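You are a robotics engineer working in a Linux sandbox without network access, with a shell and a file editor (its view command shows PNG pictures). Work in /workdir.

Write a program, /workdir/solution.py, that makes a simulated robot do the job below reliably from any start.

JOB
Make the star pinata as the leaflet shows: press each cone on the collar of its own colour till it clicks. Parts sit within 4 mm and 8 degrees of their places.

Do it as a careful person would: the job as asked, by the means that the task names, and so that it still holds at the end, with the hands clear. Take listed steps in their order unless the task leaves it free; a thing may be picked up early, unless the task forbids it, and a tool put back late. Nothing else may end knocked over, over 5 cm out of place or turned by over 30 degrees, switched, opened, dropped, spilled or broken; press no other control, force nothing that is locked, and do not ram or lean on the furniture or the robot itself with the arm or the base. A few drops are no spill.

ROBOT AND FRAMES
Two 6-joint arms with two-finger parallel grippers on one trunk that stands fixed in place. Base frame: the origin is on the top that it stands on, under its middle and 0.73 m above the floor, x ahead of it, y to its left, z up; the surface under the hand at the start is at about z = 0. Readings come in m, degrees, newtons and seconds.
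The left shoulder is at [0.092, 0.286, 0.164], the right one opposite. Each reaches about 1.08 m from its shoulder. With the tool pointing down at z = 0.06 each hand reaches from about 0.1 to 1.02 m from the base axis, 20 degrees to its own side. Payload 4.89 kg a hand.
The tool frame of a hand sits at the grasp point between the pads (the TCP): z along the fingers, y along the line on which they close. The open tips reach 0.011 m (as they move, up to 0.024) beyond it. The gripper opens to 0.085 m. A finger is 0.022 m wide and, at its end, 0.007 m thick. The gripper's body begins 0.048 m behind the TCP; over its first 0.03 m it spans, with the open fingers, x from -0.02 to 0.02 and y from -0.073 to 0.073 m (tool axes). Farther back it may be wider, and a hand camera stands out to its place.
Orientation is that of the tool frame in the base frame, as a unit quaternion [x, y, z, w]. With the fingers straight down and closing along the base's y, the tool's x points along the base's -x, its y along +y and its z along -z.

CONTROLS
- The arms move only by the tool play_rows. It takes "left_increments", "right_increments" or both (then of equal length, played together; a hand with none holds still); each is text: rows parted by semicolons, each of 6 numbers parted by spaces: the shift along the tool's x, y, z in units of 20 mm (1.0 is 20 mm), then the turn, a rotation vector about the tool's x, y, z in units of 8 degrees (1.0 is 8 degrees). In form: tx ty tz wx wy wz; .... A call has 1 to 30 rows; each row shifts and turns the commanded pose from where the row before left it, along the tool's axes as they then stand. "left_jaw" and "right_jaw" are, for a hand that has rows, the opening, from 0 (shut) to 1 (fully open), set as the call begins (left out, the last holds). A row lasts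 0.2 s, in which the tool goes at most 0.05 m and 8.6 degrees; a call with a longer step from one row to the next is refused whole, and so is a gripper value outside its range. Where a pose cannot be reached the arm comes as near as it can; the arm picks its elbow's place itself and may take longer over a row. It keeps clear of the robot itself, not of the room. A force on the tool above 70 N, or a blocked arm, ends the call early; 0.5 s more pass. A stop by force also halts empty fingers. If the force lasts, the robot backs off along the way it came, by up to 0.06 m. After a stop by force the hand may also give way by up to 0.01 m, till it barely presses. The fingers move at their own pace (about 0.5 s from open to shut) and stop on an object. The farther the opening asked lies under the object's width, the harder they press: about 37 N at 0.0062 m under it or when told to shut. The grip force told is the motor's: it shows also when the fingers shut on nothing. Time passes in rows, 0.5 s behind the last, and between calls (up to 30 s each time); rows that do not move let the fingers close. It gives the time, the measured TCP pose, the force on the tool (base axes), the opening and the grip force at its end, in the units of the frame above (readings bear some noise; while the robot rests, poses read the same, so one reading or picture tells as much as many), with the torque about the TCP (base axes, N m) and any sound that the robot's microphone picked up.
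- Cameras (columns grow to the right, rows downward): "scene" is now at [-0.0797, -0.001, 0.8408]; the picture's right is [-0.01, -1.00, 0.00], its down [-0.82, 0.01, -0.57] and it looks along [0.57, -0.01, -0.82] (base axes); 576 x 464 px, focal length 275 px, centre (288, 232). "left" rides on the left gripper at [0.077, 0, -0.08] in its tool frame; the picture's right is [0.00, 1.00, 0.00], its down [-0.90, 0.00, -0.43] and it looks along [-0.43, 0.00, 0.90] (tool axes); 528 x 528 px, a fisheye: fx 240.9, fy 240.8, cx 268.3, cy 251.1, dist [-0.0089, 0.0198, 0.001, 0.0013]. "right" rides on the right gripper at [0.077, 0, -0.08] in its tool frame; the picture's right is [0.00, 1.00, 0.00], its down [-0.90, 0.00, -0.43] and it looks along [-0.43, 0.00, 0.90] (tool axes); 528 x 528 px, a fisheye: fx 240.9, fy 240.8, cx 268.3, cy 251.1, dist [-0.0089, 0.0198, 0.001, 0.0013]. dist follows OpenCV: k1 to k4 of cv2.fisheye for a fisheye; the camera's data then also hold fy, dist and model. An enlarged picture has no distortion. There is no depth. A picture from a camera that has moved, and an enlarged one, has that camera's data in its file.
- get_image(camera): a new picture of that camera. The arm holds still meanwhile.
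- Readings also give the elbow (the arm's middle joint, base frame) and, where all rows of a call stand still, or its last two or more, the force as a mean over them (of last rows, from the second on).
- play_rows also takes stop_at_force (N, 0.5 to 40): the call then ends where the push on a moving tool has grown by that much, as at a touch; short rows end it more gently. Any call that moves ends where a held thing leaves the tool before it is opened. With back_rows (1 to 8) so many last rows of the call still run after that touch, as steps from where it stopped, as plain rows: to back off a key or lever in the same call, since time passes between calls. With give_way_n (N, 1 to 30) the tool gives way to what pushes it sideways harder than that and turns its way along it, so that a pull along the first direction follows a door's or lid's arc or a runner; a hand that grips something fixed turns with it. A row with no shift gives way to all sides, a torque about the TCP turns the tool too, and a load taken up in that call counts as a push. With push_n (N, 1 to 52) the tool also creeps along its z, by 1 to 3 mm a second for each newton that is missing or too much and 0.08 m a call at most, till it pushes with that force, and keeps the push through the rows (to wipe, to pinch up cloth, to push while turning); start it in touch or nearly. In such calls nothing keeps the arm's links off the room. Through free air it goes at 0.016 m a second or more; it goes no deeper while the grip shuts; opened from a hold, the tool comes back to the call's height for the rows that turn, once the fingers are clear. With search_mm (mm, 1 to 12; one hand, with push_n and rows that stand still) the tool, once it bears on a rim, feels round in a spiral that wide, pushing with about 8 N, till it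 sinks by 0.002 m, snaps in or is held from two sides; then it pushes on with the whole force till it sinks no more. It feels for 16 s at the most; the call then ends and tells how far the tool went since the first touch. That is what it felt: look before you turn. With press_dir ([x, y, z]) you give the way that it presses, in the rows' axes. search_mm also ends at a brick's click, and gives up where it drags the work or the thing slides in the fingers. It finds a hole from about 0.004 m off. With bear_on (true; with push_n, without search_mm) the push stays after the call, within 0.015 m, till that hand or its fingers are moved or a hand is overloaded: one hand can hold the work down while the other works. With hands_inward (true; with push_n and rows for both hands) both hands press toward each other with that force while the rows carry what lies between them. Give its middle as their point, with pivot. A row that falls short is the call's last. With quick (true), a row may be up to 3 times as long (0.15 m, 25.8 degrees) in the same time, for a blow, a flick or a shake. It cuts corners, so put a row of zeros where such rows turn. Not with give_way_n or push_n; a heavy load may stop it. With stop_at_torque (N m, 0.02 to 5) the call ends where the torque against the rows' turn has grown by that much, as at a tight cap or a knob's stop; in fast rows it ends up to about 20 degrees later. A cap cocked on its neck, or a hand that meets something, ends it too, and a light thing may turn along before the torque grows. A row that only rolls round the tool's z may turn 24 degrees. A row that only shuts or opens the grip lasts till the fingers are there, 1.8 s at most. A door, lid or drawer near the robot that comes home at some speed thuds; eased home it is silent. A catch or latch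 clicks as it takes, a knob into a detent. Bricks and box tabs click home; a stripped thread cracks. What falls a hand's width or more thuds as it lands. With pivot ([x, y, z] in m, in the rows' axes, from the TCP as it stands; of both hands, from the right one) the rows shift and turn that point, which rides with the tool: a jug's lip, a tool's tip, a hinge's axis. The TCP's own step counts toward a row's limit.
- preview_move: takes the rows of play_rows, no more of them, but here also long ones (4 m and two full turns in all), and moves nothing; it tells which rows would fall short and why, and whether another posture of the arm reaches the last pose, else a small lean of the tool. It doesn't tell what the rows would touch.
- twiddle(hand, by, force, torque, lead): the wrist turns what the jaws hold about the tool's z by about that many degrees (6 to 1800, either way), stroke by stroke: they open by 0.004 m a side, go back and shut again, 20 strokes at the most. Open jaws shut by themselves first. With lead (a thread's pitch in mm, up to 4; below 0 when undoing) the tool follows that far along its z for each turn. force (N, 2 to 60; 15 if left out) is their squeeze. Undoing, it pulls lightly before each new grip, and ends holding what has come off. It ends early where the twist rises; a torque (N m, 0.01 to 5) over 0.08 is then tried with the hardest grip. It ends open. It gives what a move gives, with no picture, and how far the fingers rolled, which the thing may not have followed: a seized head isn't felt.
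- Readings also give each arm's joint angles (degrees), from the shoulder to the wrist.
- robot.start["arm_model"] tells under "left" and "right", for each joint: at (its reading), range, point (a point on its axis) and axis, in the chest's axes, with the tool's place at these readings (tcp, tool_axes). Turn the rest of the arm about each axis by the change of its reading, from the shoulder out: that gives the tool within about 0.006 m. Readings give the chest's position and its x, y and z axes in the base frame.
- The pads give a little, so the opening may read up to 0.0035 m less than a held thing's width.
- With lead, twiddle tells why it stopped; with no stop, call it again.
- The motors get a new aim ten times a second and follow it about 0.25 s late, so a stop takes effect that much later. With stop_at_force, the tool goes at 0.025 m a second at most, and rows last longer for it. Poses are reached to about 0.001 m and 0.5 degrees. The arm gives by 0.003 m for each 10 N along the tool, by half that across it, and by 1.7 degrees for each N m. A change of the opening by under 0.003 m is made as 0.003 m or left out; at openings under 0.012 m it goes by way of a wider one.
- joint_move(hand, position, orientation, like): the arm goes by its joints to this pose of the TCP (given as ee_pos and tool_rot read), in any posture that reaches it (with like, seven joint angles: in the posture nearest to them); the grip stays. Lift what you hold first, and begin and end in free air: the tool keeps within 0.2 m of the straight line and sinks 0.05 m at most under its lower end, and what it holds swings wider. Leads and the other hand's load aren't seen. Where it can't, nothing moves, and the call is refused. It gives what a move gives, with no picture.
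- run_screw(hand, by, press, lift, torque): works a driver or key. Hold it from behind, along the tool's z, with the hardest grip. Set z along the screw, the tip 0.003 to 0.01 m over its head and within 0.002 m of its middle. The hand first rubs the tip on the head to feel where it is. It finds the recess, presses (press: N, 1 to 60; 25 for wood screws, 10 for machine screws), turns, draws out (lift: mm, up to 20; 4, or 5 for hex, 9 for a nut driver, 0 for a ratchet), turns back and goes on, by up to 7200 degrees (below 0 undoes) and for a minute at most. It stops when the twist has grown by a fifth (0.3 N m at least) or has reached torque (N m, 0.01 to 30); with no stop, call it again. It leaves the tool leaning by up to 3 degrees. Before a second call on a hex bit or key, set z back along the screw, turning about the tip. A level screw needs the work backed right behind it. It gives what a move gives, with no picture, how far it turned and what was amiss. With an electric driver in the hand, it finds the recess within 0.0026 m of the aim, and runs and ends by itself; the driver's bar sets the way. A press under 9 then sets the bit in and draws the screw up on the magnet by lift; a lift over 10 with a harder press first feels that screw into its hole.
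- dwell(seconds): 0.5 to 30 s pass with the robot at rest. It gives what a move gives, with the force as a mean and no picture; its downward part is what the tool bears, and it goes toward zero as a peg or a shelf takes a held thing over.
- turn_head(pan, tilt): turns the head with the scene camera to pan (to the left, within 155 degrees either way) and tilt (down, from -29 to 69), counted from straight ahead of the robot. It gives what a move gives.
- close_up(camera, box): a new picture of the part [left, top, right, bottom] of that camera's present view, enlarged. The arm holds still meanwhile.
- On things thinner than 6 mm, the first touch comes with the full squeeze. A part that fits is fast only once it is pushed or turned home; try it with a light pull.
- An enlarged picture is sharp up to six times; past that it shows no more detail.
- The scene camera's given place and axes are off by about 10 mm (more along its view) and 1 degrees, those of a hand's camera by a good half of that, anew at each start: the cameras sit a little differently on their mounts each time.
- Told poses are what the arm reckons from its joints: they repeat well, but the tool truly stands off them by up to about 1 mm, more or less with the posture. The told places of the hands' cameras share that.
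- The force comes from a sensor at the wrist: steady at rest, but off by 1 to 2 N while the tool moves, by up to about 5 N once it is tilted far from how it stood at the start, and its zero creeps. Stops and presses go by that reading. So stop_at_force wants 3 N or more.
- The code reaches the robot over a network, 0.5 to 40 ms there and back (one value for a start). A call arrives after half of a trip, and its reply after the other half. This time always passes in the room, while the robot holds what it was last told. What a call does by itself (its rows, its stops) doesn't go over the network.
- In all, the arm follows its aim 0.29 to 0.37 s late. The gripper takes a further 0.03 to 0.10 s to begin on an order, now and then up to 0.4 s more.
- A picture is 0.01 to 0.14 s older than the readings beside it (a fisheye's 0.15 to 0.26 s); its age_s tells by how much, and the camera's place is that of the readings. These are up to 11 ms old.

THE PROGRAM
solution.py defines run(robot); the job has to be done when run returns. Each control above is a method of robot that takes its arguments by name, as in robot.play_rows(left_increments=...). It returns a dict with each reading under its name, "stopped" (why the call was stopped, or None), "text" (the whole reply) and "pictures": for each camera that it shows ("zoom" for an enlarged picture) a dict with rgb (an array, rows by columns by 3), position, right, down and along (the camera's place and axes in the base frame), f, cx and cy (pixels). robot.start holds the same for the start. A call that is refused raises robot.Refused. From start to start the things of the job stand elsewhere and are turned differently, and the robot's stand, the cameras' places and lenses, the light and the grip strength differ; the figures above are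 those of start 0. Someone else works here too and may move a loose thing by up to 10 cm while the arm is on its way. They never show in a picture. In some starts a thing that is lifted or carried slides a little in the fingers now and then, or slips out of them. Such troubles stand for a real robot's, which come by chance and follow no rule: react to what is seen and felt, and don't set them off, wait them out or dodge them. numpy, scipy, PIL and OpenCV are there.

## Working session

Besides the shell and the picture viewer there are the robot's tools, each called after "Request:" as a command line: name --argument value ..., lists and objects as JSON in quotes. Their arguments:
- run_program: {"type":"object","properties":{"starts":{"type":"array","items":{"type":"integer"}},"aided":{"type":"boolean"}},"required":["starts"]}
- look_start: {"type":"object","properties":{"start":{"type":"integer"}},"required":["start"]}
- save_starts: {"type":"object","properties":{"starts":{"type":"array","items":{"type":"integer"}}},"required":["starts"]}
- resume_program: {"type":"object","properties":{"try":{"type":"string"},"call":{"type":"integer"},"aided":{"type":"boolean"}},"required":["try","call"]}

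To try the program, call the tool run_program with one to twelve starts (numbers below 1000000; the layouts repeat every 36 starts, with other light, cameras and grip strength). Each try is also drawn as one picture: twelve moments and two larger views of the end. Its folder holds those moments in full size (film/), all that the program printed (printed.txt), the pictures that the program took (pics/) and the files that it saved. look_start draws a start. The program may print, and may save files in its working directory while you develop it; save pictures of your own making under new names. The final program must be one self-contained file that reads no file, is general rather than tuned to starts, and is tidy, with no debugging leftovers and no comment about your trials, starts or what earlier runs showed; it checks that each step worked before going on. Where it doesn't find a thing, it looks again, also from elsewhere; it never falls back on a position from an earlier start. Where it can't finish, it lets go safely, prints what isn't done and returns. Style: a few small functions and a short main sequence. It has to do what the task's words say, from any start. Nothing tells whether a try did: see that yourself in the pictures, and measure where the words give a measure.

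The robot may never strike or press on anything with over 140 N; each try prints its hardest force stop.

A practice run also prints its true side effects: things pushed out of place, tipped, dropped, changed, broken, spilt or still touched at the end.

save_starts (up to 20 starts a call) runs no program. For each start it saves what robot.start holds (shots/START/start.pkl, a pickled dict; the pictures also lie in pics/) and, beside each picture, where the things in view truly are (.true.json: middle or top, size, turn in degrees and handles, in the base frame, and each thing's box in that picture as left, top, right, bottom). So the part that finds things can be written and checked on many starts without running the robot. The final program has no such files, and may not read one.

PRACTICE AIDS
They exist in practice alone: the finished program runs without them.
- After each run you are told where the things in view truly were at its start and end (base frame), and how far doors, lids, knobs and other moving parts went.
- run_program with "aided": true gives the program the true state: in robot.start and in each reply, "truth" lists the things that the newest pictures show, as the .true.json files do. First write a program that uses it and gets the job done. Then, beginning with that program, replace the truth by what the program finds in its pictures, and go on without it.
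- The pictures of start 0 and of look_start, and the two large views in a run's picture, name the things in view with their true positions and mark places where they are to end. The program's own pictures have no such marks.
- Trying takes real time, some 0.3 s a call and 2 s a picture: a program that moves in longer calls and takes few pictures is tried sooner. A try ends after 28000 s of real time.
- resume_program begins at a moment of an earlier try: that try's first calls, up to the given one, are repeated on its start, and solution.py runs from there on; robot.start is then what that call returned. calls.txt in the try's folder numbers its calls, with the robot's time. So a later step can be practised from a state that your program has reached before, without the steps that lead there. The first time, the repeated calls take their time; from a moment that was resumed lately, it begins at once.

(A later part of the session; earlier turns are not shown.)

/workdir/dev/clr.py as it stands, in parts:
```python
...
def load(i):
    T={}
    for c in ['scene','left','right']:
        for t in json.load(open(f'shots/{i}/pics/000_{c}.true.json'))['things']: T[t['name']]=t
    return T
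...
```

View /workdir/m.png

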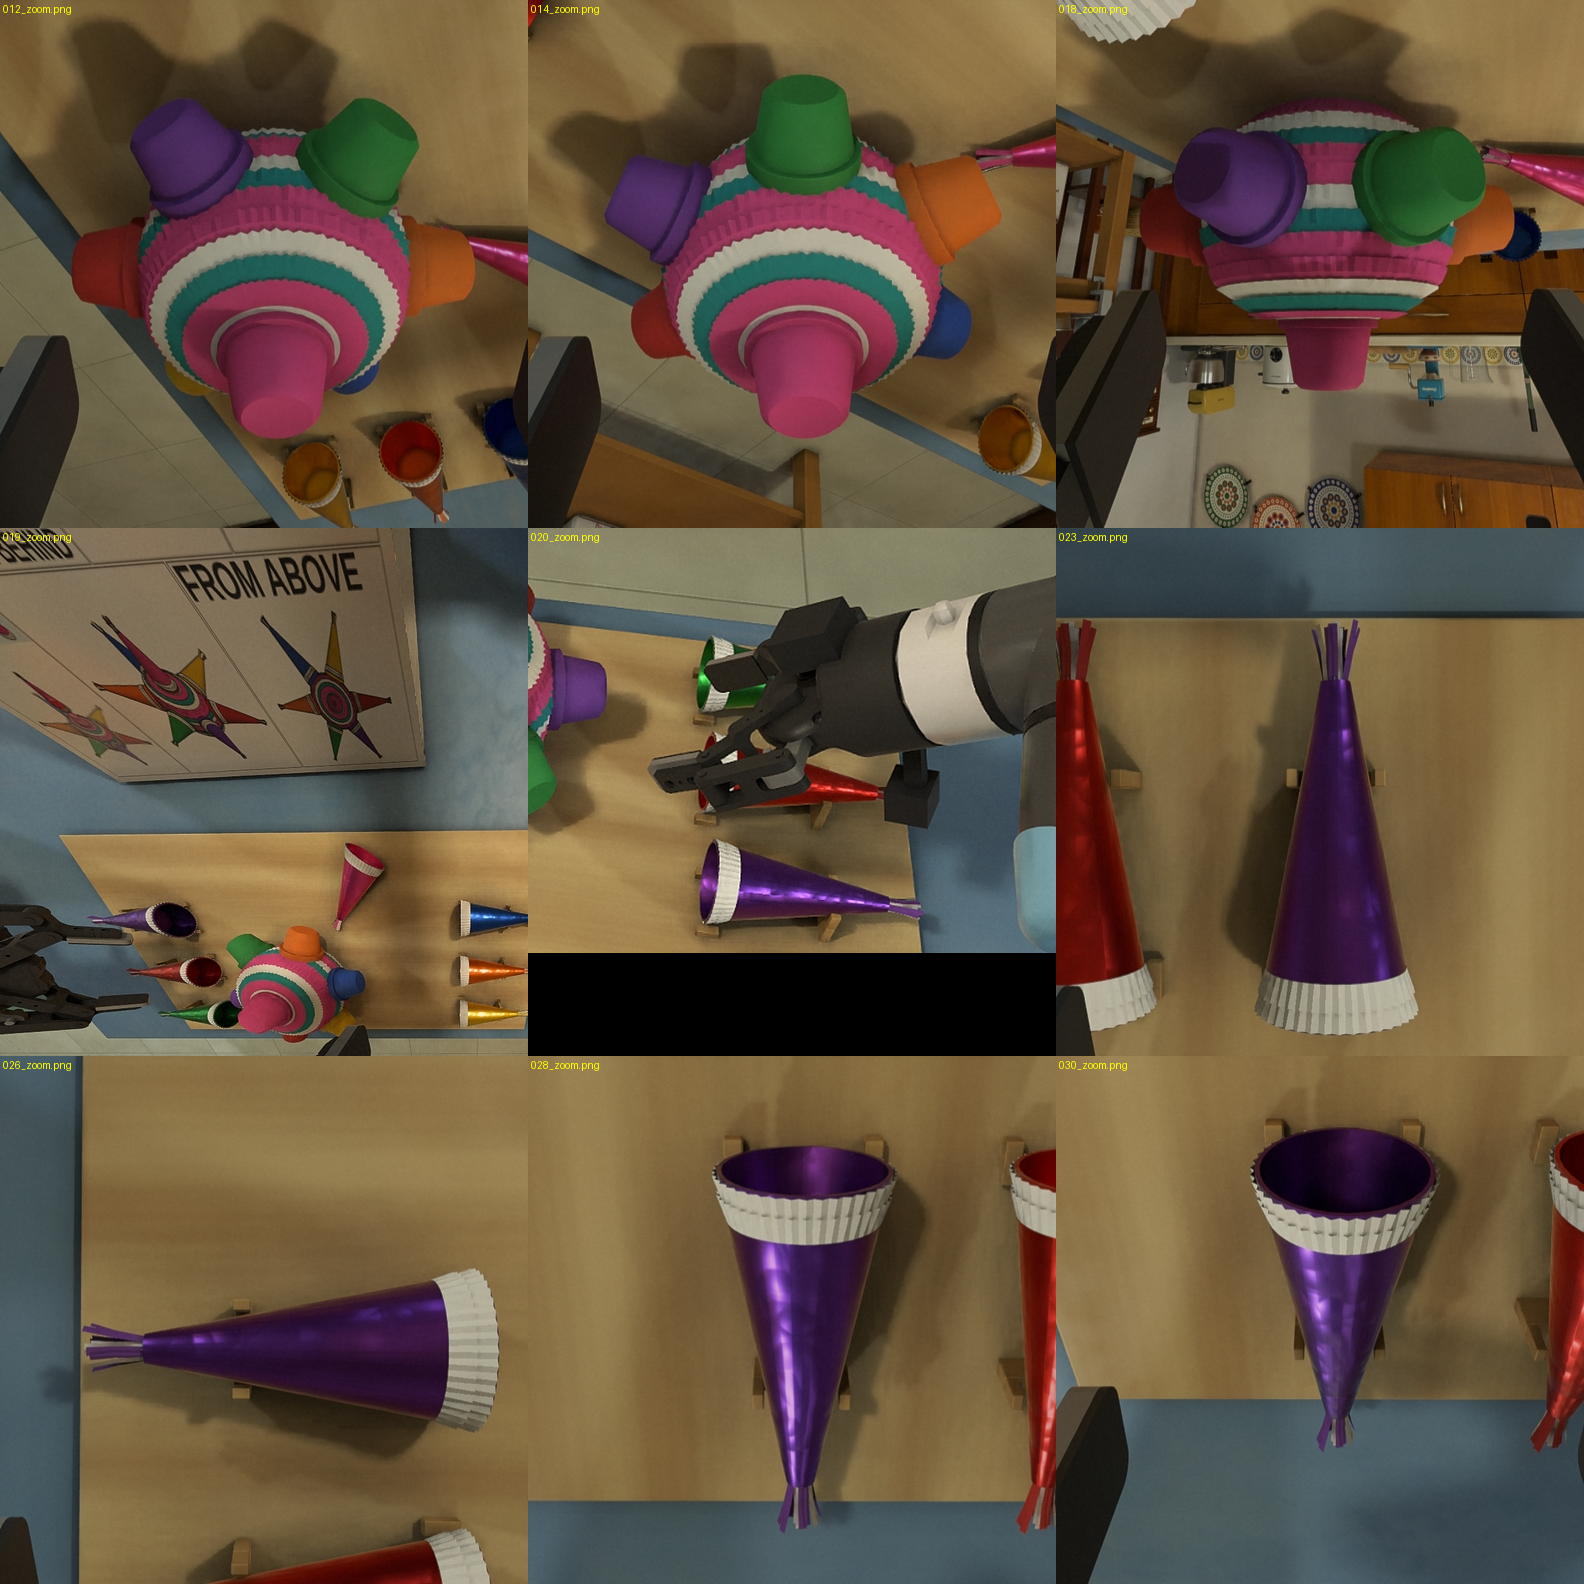

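```bash
mkdir -p /workdir/src; cd /workdir; cat > src/a_shapes.py <<'E'
"""Makes the star pinata: presses each of seven cones onto the collar of its colour.

For a side cone the ball is turned so that the collar faces the nearer hand; the other hand
holds the ball from the opposite side. The pink cone goes on top last, against the board.
Lengths are in metres, angles in degrees, and poses are 4 x 4 matrices in the base frame.
"""
from itertools import product

import cv2
import numpy as np
from numpy.linalg import inv, norm
from scipy.ndimage import correlate1d, map_coordinates
from scipy.optimize import least_squares
from scipy.spatial import cKDTree
from scipy.spatial.distance import cdist
from scipy.spatial.transform import Rotation

ORDER = ('blue', 'yellow', 'orange', 'red', 'purple', 'green', 'pink')    # as in the leaflet
SIDE = {'left': 1, 'right': -1}
OTHER = {'left': 'right', 'right': 'left'}
UP = np.array([0.0, 0.0, 1.0])


class Trouble(Exception):
    """A step did not work out; it may be tried again."""


# ---------------------------------------------------------------- geometry

def frame(at=(0, 0, 0), yaw=0, pitch=0, roll=0):
    pose = np.eye(4)
    pose[:3, :3] = Rotation.from_euler('ZYX', [yaw, pitch, roll], degrees=True).as_matrix()
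    pose[:3, 3] = at
    return pose


def moved(pose, shift, turn=(0, 0, 0)):
    """The pose shifted, and turned about its own origin by a rotation vector."""
    new = pose.copy()
    new[:3, :3] = Rotation.from_rotvec(turn, degrees=True).as_matrix() @ pose[:3, :3]
    new[:3, 3] += shift
    return new


def placed(pose, points):
    return points @ pose[:3, :3].T + pose[:3, 3]


def unit(vectors):
    return vectors / np.maximum(norm(vectors, axis=-1, keepdims=True), 1e-9)


def wrapped(angle):
    return (angle + 180) % 360 - 180


def heading(pose):
    """The direction of a pose's x axis on the table, also when that axis is steep."""
    return np.degrees(np.arctan2(-pose[0, 1], pose[1, 1]))


def apart(a, b):
    """The distance between two poses and the angle between their x axes."""
    return norm(a[:3, 3] - b[:3, 3]), np.degrees(np.arccos(min(1, a[:3, 0] @ b[:3, 0])))


def levelled(pose):
    """The same origin and x axis, with the y axis level."""
    x, y, z = pose[:3, 0]
    return frame(pose[:3, 3], np.degrees(np.arctan2(y, x)), -np.degrees(np.arcsin(z)))


def line(a, b, step, long_way=False):
    """Poses from a to b along a straight line, each within a row's reach of the last."""
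    swing = wrapped(heading(b) - heading(a))
    swing -= long_way * np.copysign(360, swing)
    swung = moved(a, 0, swing * UP)
    tilt = Rotation.from_matrix(b[:3, :3] @ swung[:3, :3].T).as_rotvec(degrees=True)
    shift = b[:3, 3] - a[:3, 3]
    count = int(max(norm(shift) / step, (abs(swing) + norm(tilt)) / 7.5)) + 1
    return [moved(moved(swung, t * shift, t * tilt), 0, (t - 1) * swing * UP)
            for t in np.arange(1, count + 1) / count]


# ---------------------------------------------------------------- the things

def profile(*corners):
    """(x, radius) points of a turned shape, from corners in mm from a cone's mouth."""
    corners = (np.array(corners) - [55, 0]) / 1000
    pieces = [np.linspace(a, b, int(norm(b - a) / 0.004) + 1, endpoint=False)
              for a, b in zip(corners, corners[1:])]
    return np.vstack(pieces + [corners[-1]])


def rings(shape, count=24):
    """The surface of a turned shape: one ring of points around the x axis for each row."""
    angle = np.arange(count) * 2 * np.pi / count
    x, radius = shape[:, :1], shape[:, 1:]
    return np.stack([x + 0 * angle, radius * np.cos(angle), radius * np.sin(angle)], -1)


def grid(*axes):
    return np.array(list(product(*axes)), float)


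# A cone's origin is where it is gripped, 55 mm from its mouth; its x axis points to the tip.
FOIL = profile((13.5, 23.0), (108, 5.0))
CONE = profile((0, 27.5), (13.5, 25.5), (111, 5), (131, 8))
COLLAR = profile((2, 23.0), (25, 18.7), (28, 15.5), (28, 13))
BALL_RADIUS, BALL_HEIGHT, STAR_RADIUS = 0.0735, 0.068, 0.21
BEARING = dict(red=0, yellow=60, blue=120, orange=180, green=240, purple=300)
SEAT = {colour: frame(yaw=angle) @ frame((0.134, 0, 0)) for colour, angle in BEARING.items()}
SEAT['pink'] = frame((0, 0, 0.1185), pitch=-90)
BOARD_TOP = 0.009
# The leaflet's origin is the middle of its foot. On its face, z runs up from the lower edge.
FACE = frame((0.0965, 0, 0), pitch=-30)
FACE_WIDTH, FACE_HEIGHT = 0.42, 0.303


def parts_of(name, seated):
    """The coloured parts of the ball or a cone, as (colour, pose on the thing, shape)."""
    if name != 'ball':
        return [(name, np.eye(4), FOIL)]
    return [(c, seat, FOIL if c in seated else COLLAR) for c, seat in SEAT.items()]


def surface_of(name, seated):
    """Points that cover a thing's surface, in its own frame."""
    if name == 'leaflet':
        return placed(FACE, grid([0], np.linspace(-0.5, 0.5, 43) * FACE_WIDTH,
                                 np.linspace(0, FACE_HEIGHT, 31)))
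    if name != 'ball':
        return rings(CONE, 16)[::2].reshape(-1, 3)
    body = BALL_RADIUS * unit(grid(*[np.linspace(-1, 1, 10)] * 3))
    return np.vstack([body] + [placed(seat, rings(CONE if c in seated else COLLAR).reshape(-1, 3))
                               for c, seat in SEAT.items()])


def marks_of(name, seated):
    """How a thing looks, roughly: (colour, points on or beside it, weight of a match)."""
    if name == 'board':
        edge = np.vstack([grid([-1, 1], np.linspace(-0.9, 0.9, 9), [0]),
                          grid(np.linspace(-0.9, 0.9, 9), [-1, 1], [0])])
        return [('wood', edge * [0.17, 0.36, 0], 1), ('wood', edge * [0.19, 0.38, 0], -1)]
    if name == 'leaflet':
        top = grid([0], np.linspace(-0.2, 0.2, 15), [FACE_HEIGHT])
        ends = grid([0], [-0.202, 0.202], np.linspace(0.02, 0.3, 8))
        foot = grid([0], np.linspace(-0.2, 0.2, 15), [0])
        on = placed(FACE, np.vstack([top * 0.98, ends, foot + 0.02 * UP]))
        off = placed(FACE, np.vstack([ends * [1, 1.08, 1], foot + [0.008, 0, 0]]))
        return [('card', on, 1), ('table', off, 0.5), ('table', on, -1), ('card', off, -0.5)]
    marks = []
    for colour, pose, shape in parts_of(name, seated):
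        rows = shape[3::4] if shape is FOIL else shape[1:6:2]
        on = [(x, k * r, 0) for x, r in rows for k in (-0.6, 0, 0.6)]
        off = [(x, k * (r + 0.012), 0) for x, r in rows for k in (-1, 1)]
        marks += [(colour, placed(pose, np.array(on)), 1 / len(rows)),
                  (colour, placed(pose, np.array(off)), -0.7 / len(rows))]
    if name != 'ball':
        marks.append(('card', rings(profile((7, 26.5)))[0, 4:9], 0.25))
    return marks


E
cat > src/b_vision.py <<'E'
# ---------------------------------------------------------------- pictures

# Hue from, to; saturation from, to.
COLOURS = dict(red=(-6, 13, 0.58, 2), orange=(13, 30, 0.68, 2), yellow=(32, 60, 0.74, 2),
               green=(90, 146, 0.4, 2), blue=(208, 245, 0.43, 2), purple=(252, 316, 0.35, 2),
               pink=(319, 355, 0.45, 2), wood=(24, 52, 0.35, 0.72), table=(130, 230, 0.04, 0.45),
               card=(-40, 100, -1, 0.38))


class Picture:
    """A picture, and the pose of its camera (x right, y down, z along the view)."""

    def __init__(self, data, mount):
        told = np.eye(4)
        told[:3] = np.array([data[k] for k in ('right', 'down', 'along', 'position')]).T
        self.data, self.pose, self.masks = data, told @ mount, {}
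        smooth = cv2.GaussianBlur(data['rgb'].astype(np.float32) / 255, (0, 0), 0.7)
        self.hsv = cv2.cvtColor(smooth, cv2.COLOR_RGB2HSV)

    def pixels(self, points):
        local = placed(inv(self.pose), points)
        across, depth = local[..., :2], local[..., 2:]
        if self.data.get('model') == 'fisheye':
            angle = np.arctan2(norm(across, axis=-1, keepdims=True), depth)
            flat = unit(across) * angle * np.polyval([*self.data['dist'][::-1], 1], angle ** 2)
        else:
            flat = across / np.maximum(depth, 1e-3)
        return flat * self.data['f'] + [self.data['cx'], self.data['cy']]

    def shows(self, pixels):
        return ((pixels > 5) & (pixels < np.array(self.hsv.shape[1::-1]) - 6)).all(-1)

    def match(self, colour, pixels):
        """How well the picture has this colour at these pixels, from 0 to 1."""
        if colour not in self.masks:
            low, high, pale, strong = COLOURS[colour]
            hue, saturation, value = cv2.split(self.hsv)
            inside = np.min([((high - low) / 2 - abs(wrapped(hue - (low + high) / 2))) / 4,
                             (saturation - pale) / 0.08, (strong - saturation) / 0.08,
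                             (value - 0.06) / 0.04], axis=0)
            self.masks[colour] = np.clip(inside + 0.5, 0, 1)
        return map_coordinates(self.masks[colour], [pixels[..., 1], pixels[..., 0]], order=1)

    def blank(self, points):
        """Paints over what these points span, so that it matches no colour."""
        hull = cv2.convexHull(self.pixels(points).clip(-2000, 2000).astype(np.int32))
        cv2.fillConvexPoly(self.hsv, hull, (0, 0, 0))
        self.masks = {}


def scores(picture, marks, places):
    """How well the marks match at each place (x, y, z, yaw); 1 is a full match."""
    cos, sin = np.cos(np.radians(places[:, 3:])), np.sin(np.radians(places[:, 3:]))
    total = 0
    for colour, points, weight in marks:
        x, y, z = points.T
        turned = np.stack([cos * x - sin * y, sin * x + cos * y, 0 * cos + z], -1)
        total += weight * picture.match(colour, picture.pixels(turned + places[:, None, :3])).sum(1)
    return total / sum(weight * len(points) for _, points, weight in marks if weight > 0)


def search(picture, marks, guess, spans):
    """The best level pose, and its score, within spans (x, y, yaw) of a guess."""
    best, steps = np.r_[guess[:3, 3], heading(guess)], np.array([0.012, 0.012, min(12, spans[2] / 4)])
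    for _ in range(2):
        x, y, yaw = [np.arange(-span, span + step / 2, step) for span, step in zip(spans, steps)]
        places = best + grid(x, y, [0], yaw)
        found = scores(picture, marks, places)
        best, spans, steps = places[found.argmax()], steps * 1.25, steps / 4
    return frame(best[:3], best[3]), found.max()


def outline(shape, eye):
    """Points where a turned shape's colour ends as seen from eye, and the way outward at each."""
    surface = rings(shape, 48)
    points, along = surface[:-1], np.diff(surface, axis=0)
    around = np.cross([1, 0, 0], points)
    normal = np.cross(around, along)
    facing = (unit(normal) * unit(eye - points)).sum(-1)
    front = facing > 0
    flank = (front != np.roll(front, 1, 1)) & (abs(facing) <= abs(np.roll(facing, 1, 1)))
    flank |= (front != np.roll(front, -1, 1)) & (abs(facing) < abs(np.roll(facing, -1, 1)))
    rim, frill = np.zeros_like(front), np.zeros_like(front)
    rim[1:] = (front[1:] != front[:-1]) & ~flank[1:]
    frill[0] = (facing[0] > 0.3) & (shape is FOIL)
    tangent = np.where(flank[..., None], along, around)
    outward = unit(np.cross(tangent, eye - points))
    outward *= np.sign((outward * np.where(frill[..., None], -along, normal)).sum(-1))[..., None]
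    return points[flank | rim | frill], outward[flank | rim | frill]


def find_edges(picture, parts, pose, reach):
    """Looks for the parts' outlines within reach of where the pose puts them.

    Returns, for each outline point in view: the point, the pixel where its edge was found,
    the edge's normal (in metres for a pixel) and whether there was an edge at all.
    """
    eye, found = placed(inv(pose), picture.pose[:3, 3]), []
    for colour, seat, shape in parts:
        points, outward = outline(shape, placed(inv(seat), eye))
        points, beside = placed(seat, points), placed(seat, points + 0.001 * outward)
        pixels = picture.pixels(placed(pose, points))
        normals = (picture.pixels(placed(pose, beside)) - pixels) / 0.001
        ray = unit(eye - points)
        behind = ((points * ray).sum(1) < 0) & (norm(np.cross(points, ray), axis=1) < BALL_RADIUS)
        seen = picture.shows(pixels) & ~(behind & (len(parts) > 1))
        if not seen.any():
            continue
        points, pixels, normals = points[seen], pixels[seen], normals[seen]
        scale = norm(normals, axis=1, keepdims=True)
        width = max(2, int(reach * np.median(scale)))
        offsets = np.arange(-width - 3, width + 4)
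        across = picture.match(colour, pixels[:, None] + offsets[:, None] * unit(normals)[:, None])
        drop = correlate1d(across, [1, 1, 1, 0, -1, -1, -1])[:, 3:-3] / 3
        best = (drop * (1 - 0.3 * abs(offsets[3:-3]) / width)).argmax(1)
        rows = np.arange(len(best))
        offset = best - width - 3.5 + correlate1d(across, [1] * 7)[rows, best + 3]
        found.append((points, pixels + offset[:, None] * unit(normals), normals / scale ** 2,
                      drop[rows, best] > 0.5))
    if not found:
        raise Trouble('it is out of view')
    return [np.concatenate(column) for column in zip(*found)]


def fit(picture, parts, guess, spread):
    """The pose that lays the parts' outlines on the picture's, and the share that agrees.

    spread tells how far the guess may be off: along x, y, z, then about them.
    """
    def pose_at(change):
        return moved(guess, *np.split(change * spread, 2))

    def gaps(change):
        return ((picture.pixels(placed(pose_at(change), points)) - pixels) * normals).sum(1)

    change = np.zeros(6)
    for reach in (0.014, 0.01, 0.007, 0.005, 0.003, 0.002, 0.002):
        points, pixels, normals, real = find_edges(picture, parts, pose_at(change), reach)
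        change = least_squares(lambda c: np.r_[np.arctan(gaps(c)[real] * 3 / reach), c],
                               change, max_nfev=10).x
    close = abs(gaps(change)) < np.maximum(0.001, norm(normals, axis=1))
    return pose_at(change), (real & close).sum() / max(len(real), 40)


E
cat > dev/ev.py <<'E'
import sys, json, pickle, time, os
src=open('src/a_shapes.py').read()+open('src/b_vision.py').read()
exec(src)
from PIL import Image
def truth(i):
    T={}
    for c in ['scene','left','right']:
        for t in json.load(open(f'shots/{i}/pics/000_{c}.true.json'))['things']: T[t['name'].replace(' cone','').replace('pinata ','')]=t
    return T
def draw(pic,items,scale=1):
    im=np.ascontiguousarray(pic.data['rgb']).copy()
    if scale!=1: im=cv2.resize(im,None,fx=scale,fy=scale,interpolation=cv2.INTER_CUBIC)
    dot=lambda p,c: cv2.circle(im,tuple(int(v) for v in np.round((p+0.5)*scale-0.5).clip(-9,9999)),1,c,-1)
    for name,pose,seated in items:
        if name in('leaflet','board'):
            for col,P,w in marks_of(name,()):
                if w>0:
                    for p in pic.pixels(placed(pose,P)): dot(p,(255,0,0) if col!='table' else (0,255,0))
            continue
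        try: pts,px,n,real=find_edges(pic,parts_of(name,seated),pose,0.002)
        except Trouble: continue
        for p,q,r in zip(pic.pixels(placed(pose,pts)),px,real):
            dot(p,(255,255,255) if r else (0,0,0))
            if r and norm(p-q)>1: dot(q,(0,255,255))
    return im
E
cat > dev/t1.py <<'E'
exec(open('dev/ev.py').read())
ims=[]
for i in range(int(sys.argv[1]),int(sys.argv[2])):
    s=pickle.load(open(f'shots/{i}/start.pkl','rb')); T=truth(i)
    pic=Picture(s['pictures']['scene'],np.eye(4)); t0=time.time(); out='%3d'%i; items=[]
    for name,g,sp in [('board',frame((0.52,0.02,0.009)),(0.12,0.18,4)),('leaflet',frame((0.2,0,0)),(0.1,0.2,24)),('ball',frame((0.53,0.02,0.068)),(0.22,0.3,180))]+[(c,frame((0.53,0.02,0.033)),(0.3,0.55,180)) for c in ORDER]:
        p,sc=search(pic,marks_of(name,()),g,sp); items.append((name,p,()))
        if name=='ball': pic.blank(placed(p,surface_of('ball',())))
        if name in T:
            c=placed(p,np.array([0.0104 if name in ORDER else 0,0,0])); e=(c-T[name]['centre'])*1000
            out+=' %s %.2f(%.0f,%.0f%s)'%(name[:3],sc,e[0],e[1],',%.0f'%wrapped(heading(p)-T[name]['yaw']+(90 if name!='ball' else 0)) if name not in ORDER else '')
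        else: out+=' %s %.2f(?)'%(name[:3],sc)
    print(out,'%.1fs'%(time.time()-t0))
    ims.append(draw(Picture(s['pictures']['scene'],np.eye(4)),items,2)[320:800,260:900])
while len(ims)%3: ims.append(ims[0]*0)
Image.fromarray(np.vstack([np.hstack(ims[k:k+3]) for k in range(0,min(len(ims),12),3)])).save('m.png')
E
python3 dev/t1.py 0 12
```

```text
  0 boa 0.89(-12,-13,-0) lea 0.84(?) bal 0.86(-4,-14,-1) blu 0.90(2,-15) yel 0.89(4,-15) ora 0.88(-1,-15) red 0.97(-14,-16) pur 0.84(-11,-13) gre 0.97(-14,-19) pin 0.71(-34,-11) 4.1s
  1 boa 0.85(9,34,0) lea 0.84(8,18,0) bal 0.74(15,27,1) blu 0.83(8,26) yel 0.88(16,38) ora 0.84(11,35) red 0.99(16,22) pur 0.95(14,25) gre 0.99(19,25) pin 0.74(-18,49) 4.1s
  2 boa 0.76(-15,-8,-0) lea 0.94(-1,-4,0) bal 0.80(-4,-5,0) blu 0.81(-7,-7) yel 0.84(-9,-10) ora 0.96(-11,-10) red 0.98(-11,-2) pur 0.97(-8,-2) gre 0.97(-13,-5) pin 0.88(-13,-13) 4.1s
  3 boa 0.78(-6,11,-1) lea 0.96(-1,6,-0) bal 0.75(-3,11,1) blu 0.85(-4,12) yel 0.85(-6,12) ora 0.97(-4,12) red 0.96(-4,8) pur 0.94(-2,8) gre 0.96(-4,8) pin 0.89(-12,7) 4.2s
  4 boa 0.82(9,19,-2) lea 0.90(14,15,-1) bal 0.73(10,10,-2) blu 0.71(20,14) yel 0.87(17,10) ora 0.81(14,15) red 0.88(7,16) pur 0.83(7,19) gre 0.93(5,19) pin 0.71(16,6) 4.3s
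  5 boa 0.91(-18,-3,-0) lea 0.87(?) bal 0.79(-15,-5,2) blu 0.86(-13,4) yel 0.80(-16,4) ora 0.95(-14,1) red 0.82(-21,-1) pur 0.97(-17,-9) gre 0.97(-17,-9) pin 0.78(-21,2) 4.2s
  6 boa 0.82(-12,25,-0) lea 0.95(-7,14,-1) bal 0.72(-6,22,1) blu 0.88(-3,26) yel 0.96(-1,26) ora 0.97(-2,26) red 0.98(-11,19) pur 0.96(-11,19) gre 0.98(-13,19) pin 0.84(-9,16) 4.0s
  7 boa 0.84(27,-5,1) lea 0.92(25,-8,2) bal 0.74(29,-4,2) blu 0.76(23,-8) yel 0.69(20,-11) ora 0.95(24,4) red 0.94(35,-11) pur 0.97(34,-14) gre 0.96(38,-14) pin 0.87(24,13) 4.0s
  8 boa 0.88(6,19,0) lea 0.95(9,16,0) bal 0.78(7,14,-2) blu 0.82(7,11) yel 0.66(-10,15) ora 0.82(2,12) red 0.96(8,19) pur 0.94(10,19) gre 0.97(10,19) pin 0.98(11,15) 4.0s
  9 boa 0.86(-9,8,0) lea 0.98(?) bal 0.75(-8,4,-1) blu 0.91(-1,5) yel 0.82(-6,5) ora 0.98(-1,2) red 0.95(-7,5) pur 0.96(-5,2) gre 0.98(-7,5) pin 0.67(-3,1) 3.8s
 10 boa 0.82(?) lea 0.90(1,-13,0) bal 0.73(-1,-17,0) blu 0.76(-2,-22) yel 0.89(-3,-16) ora 0.93(-1,-16) red 0.81(-1,-15) pur 0.97(-2,-17) gre 0.95(-4,-17) pin 0.75(-16,-17) 4.0s
 11 boa 0.77(30,5,1) lea 0.95(?) bal 0.77(31,3,0) blu 0.99(28,9) yel 0.89(39,9) ora 0.91(29,9) red 0.98(35,-4) pur 0.99(34,-7) gre 0.94(41,-7) pin 0.93(13,8) 4.0s
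```

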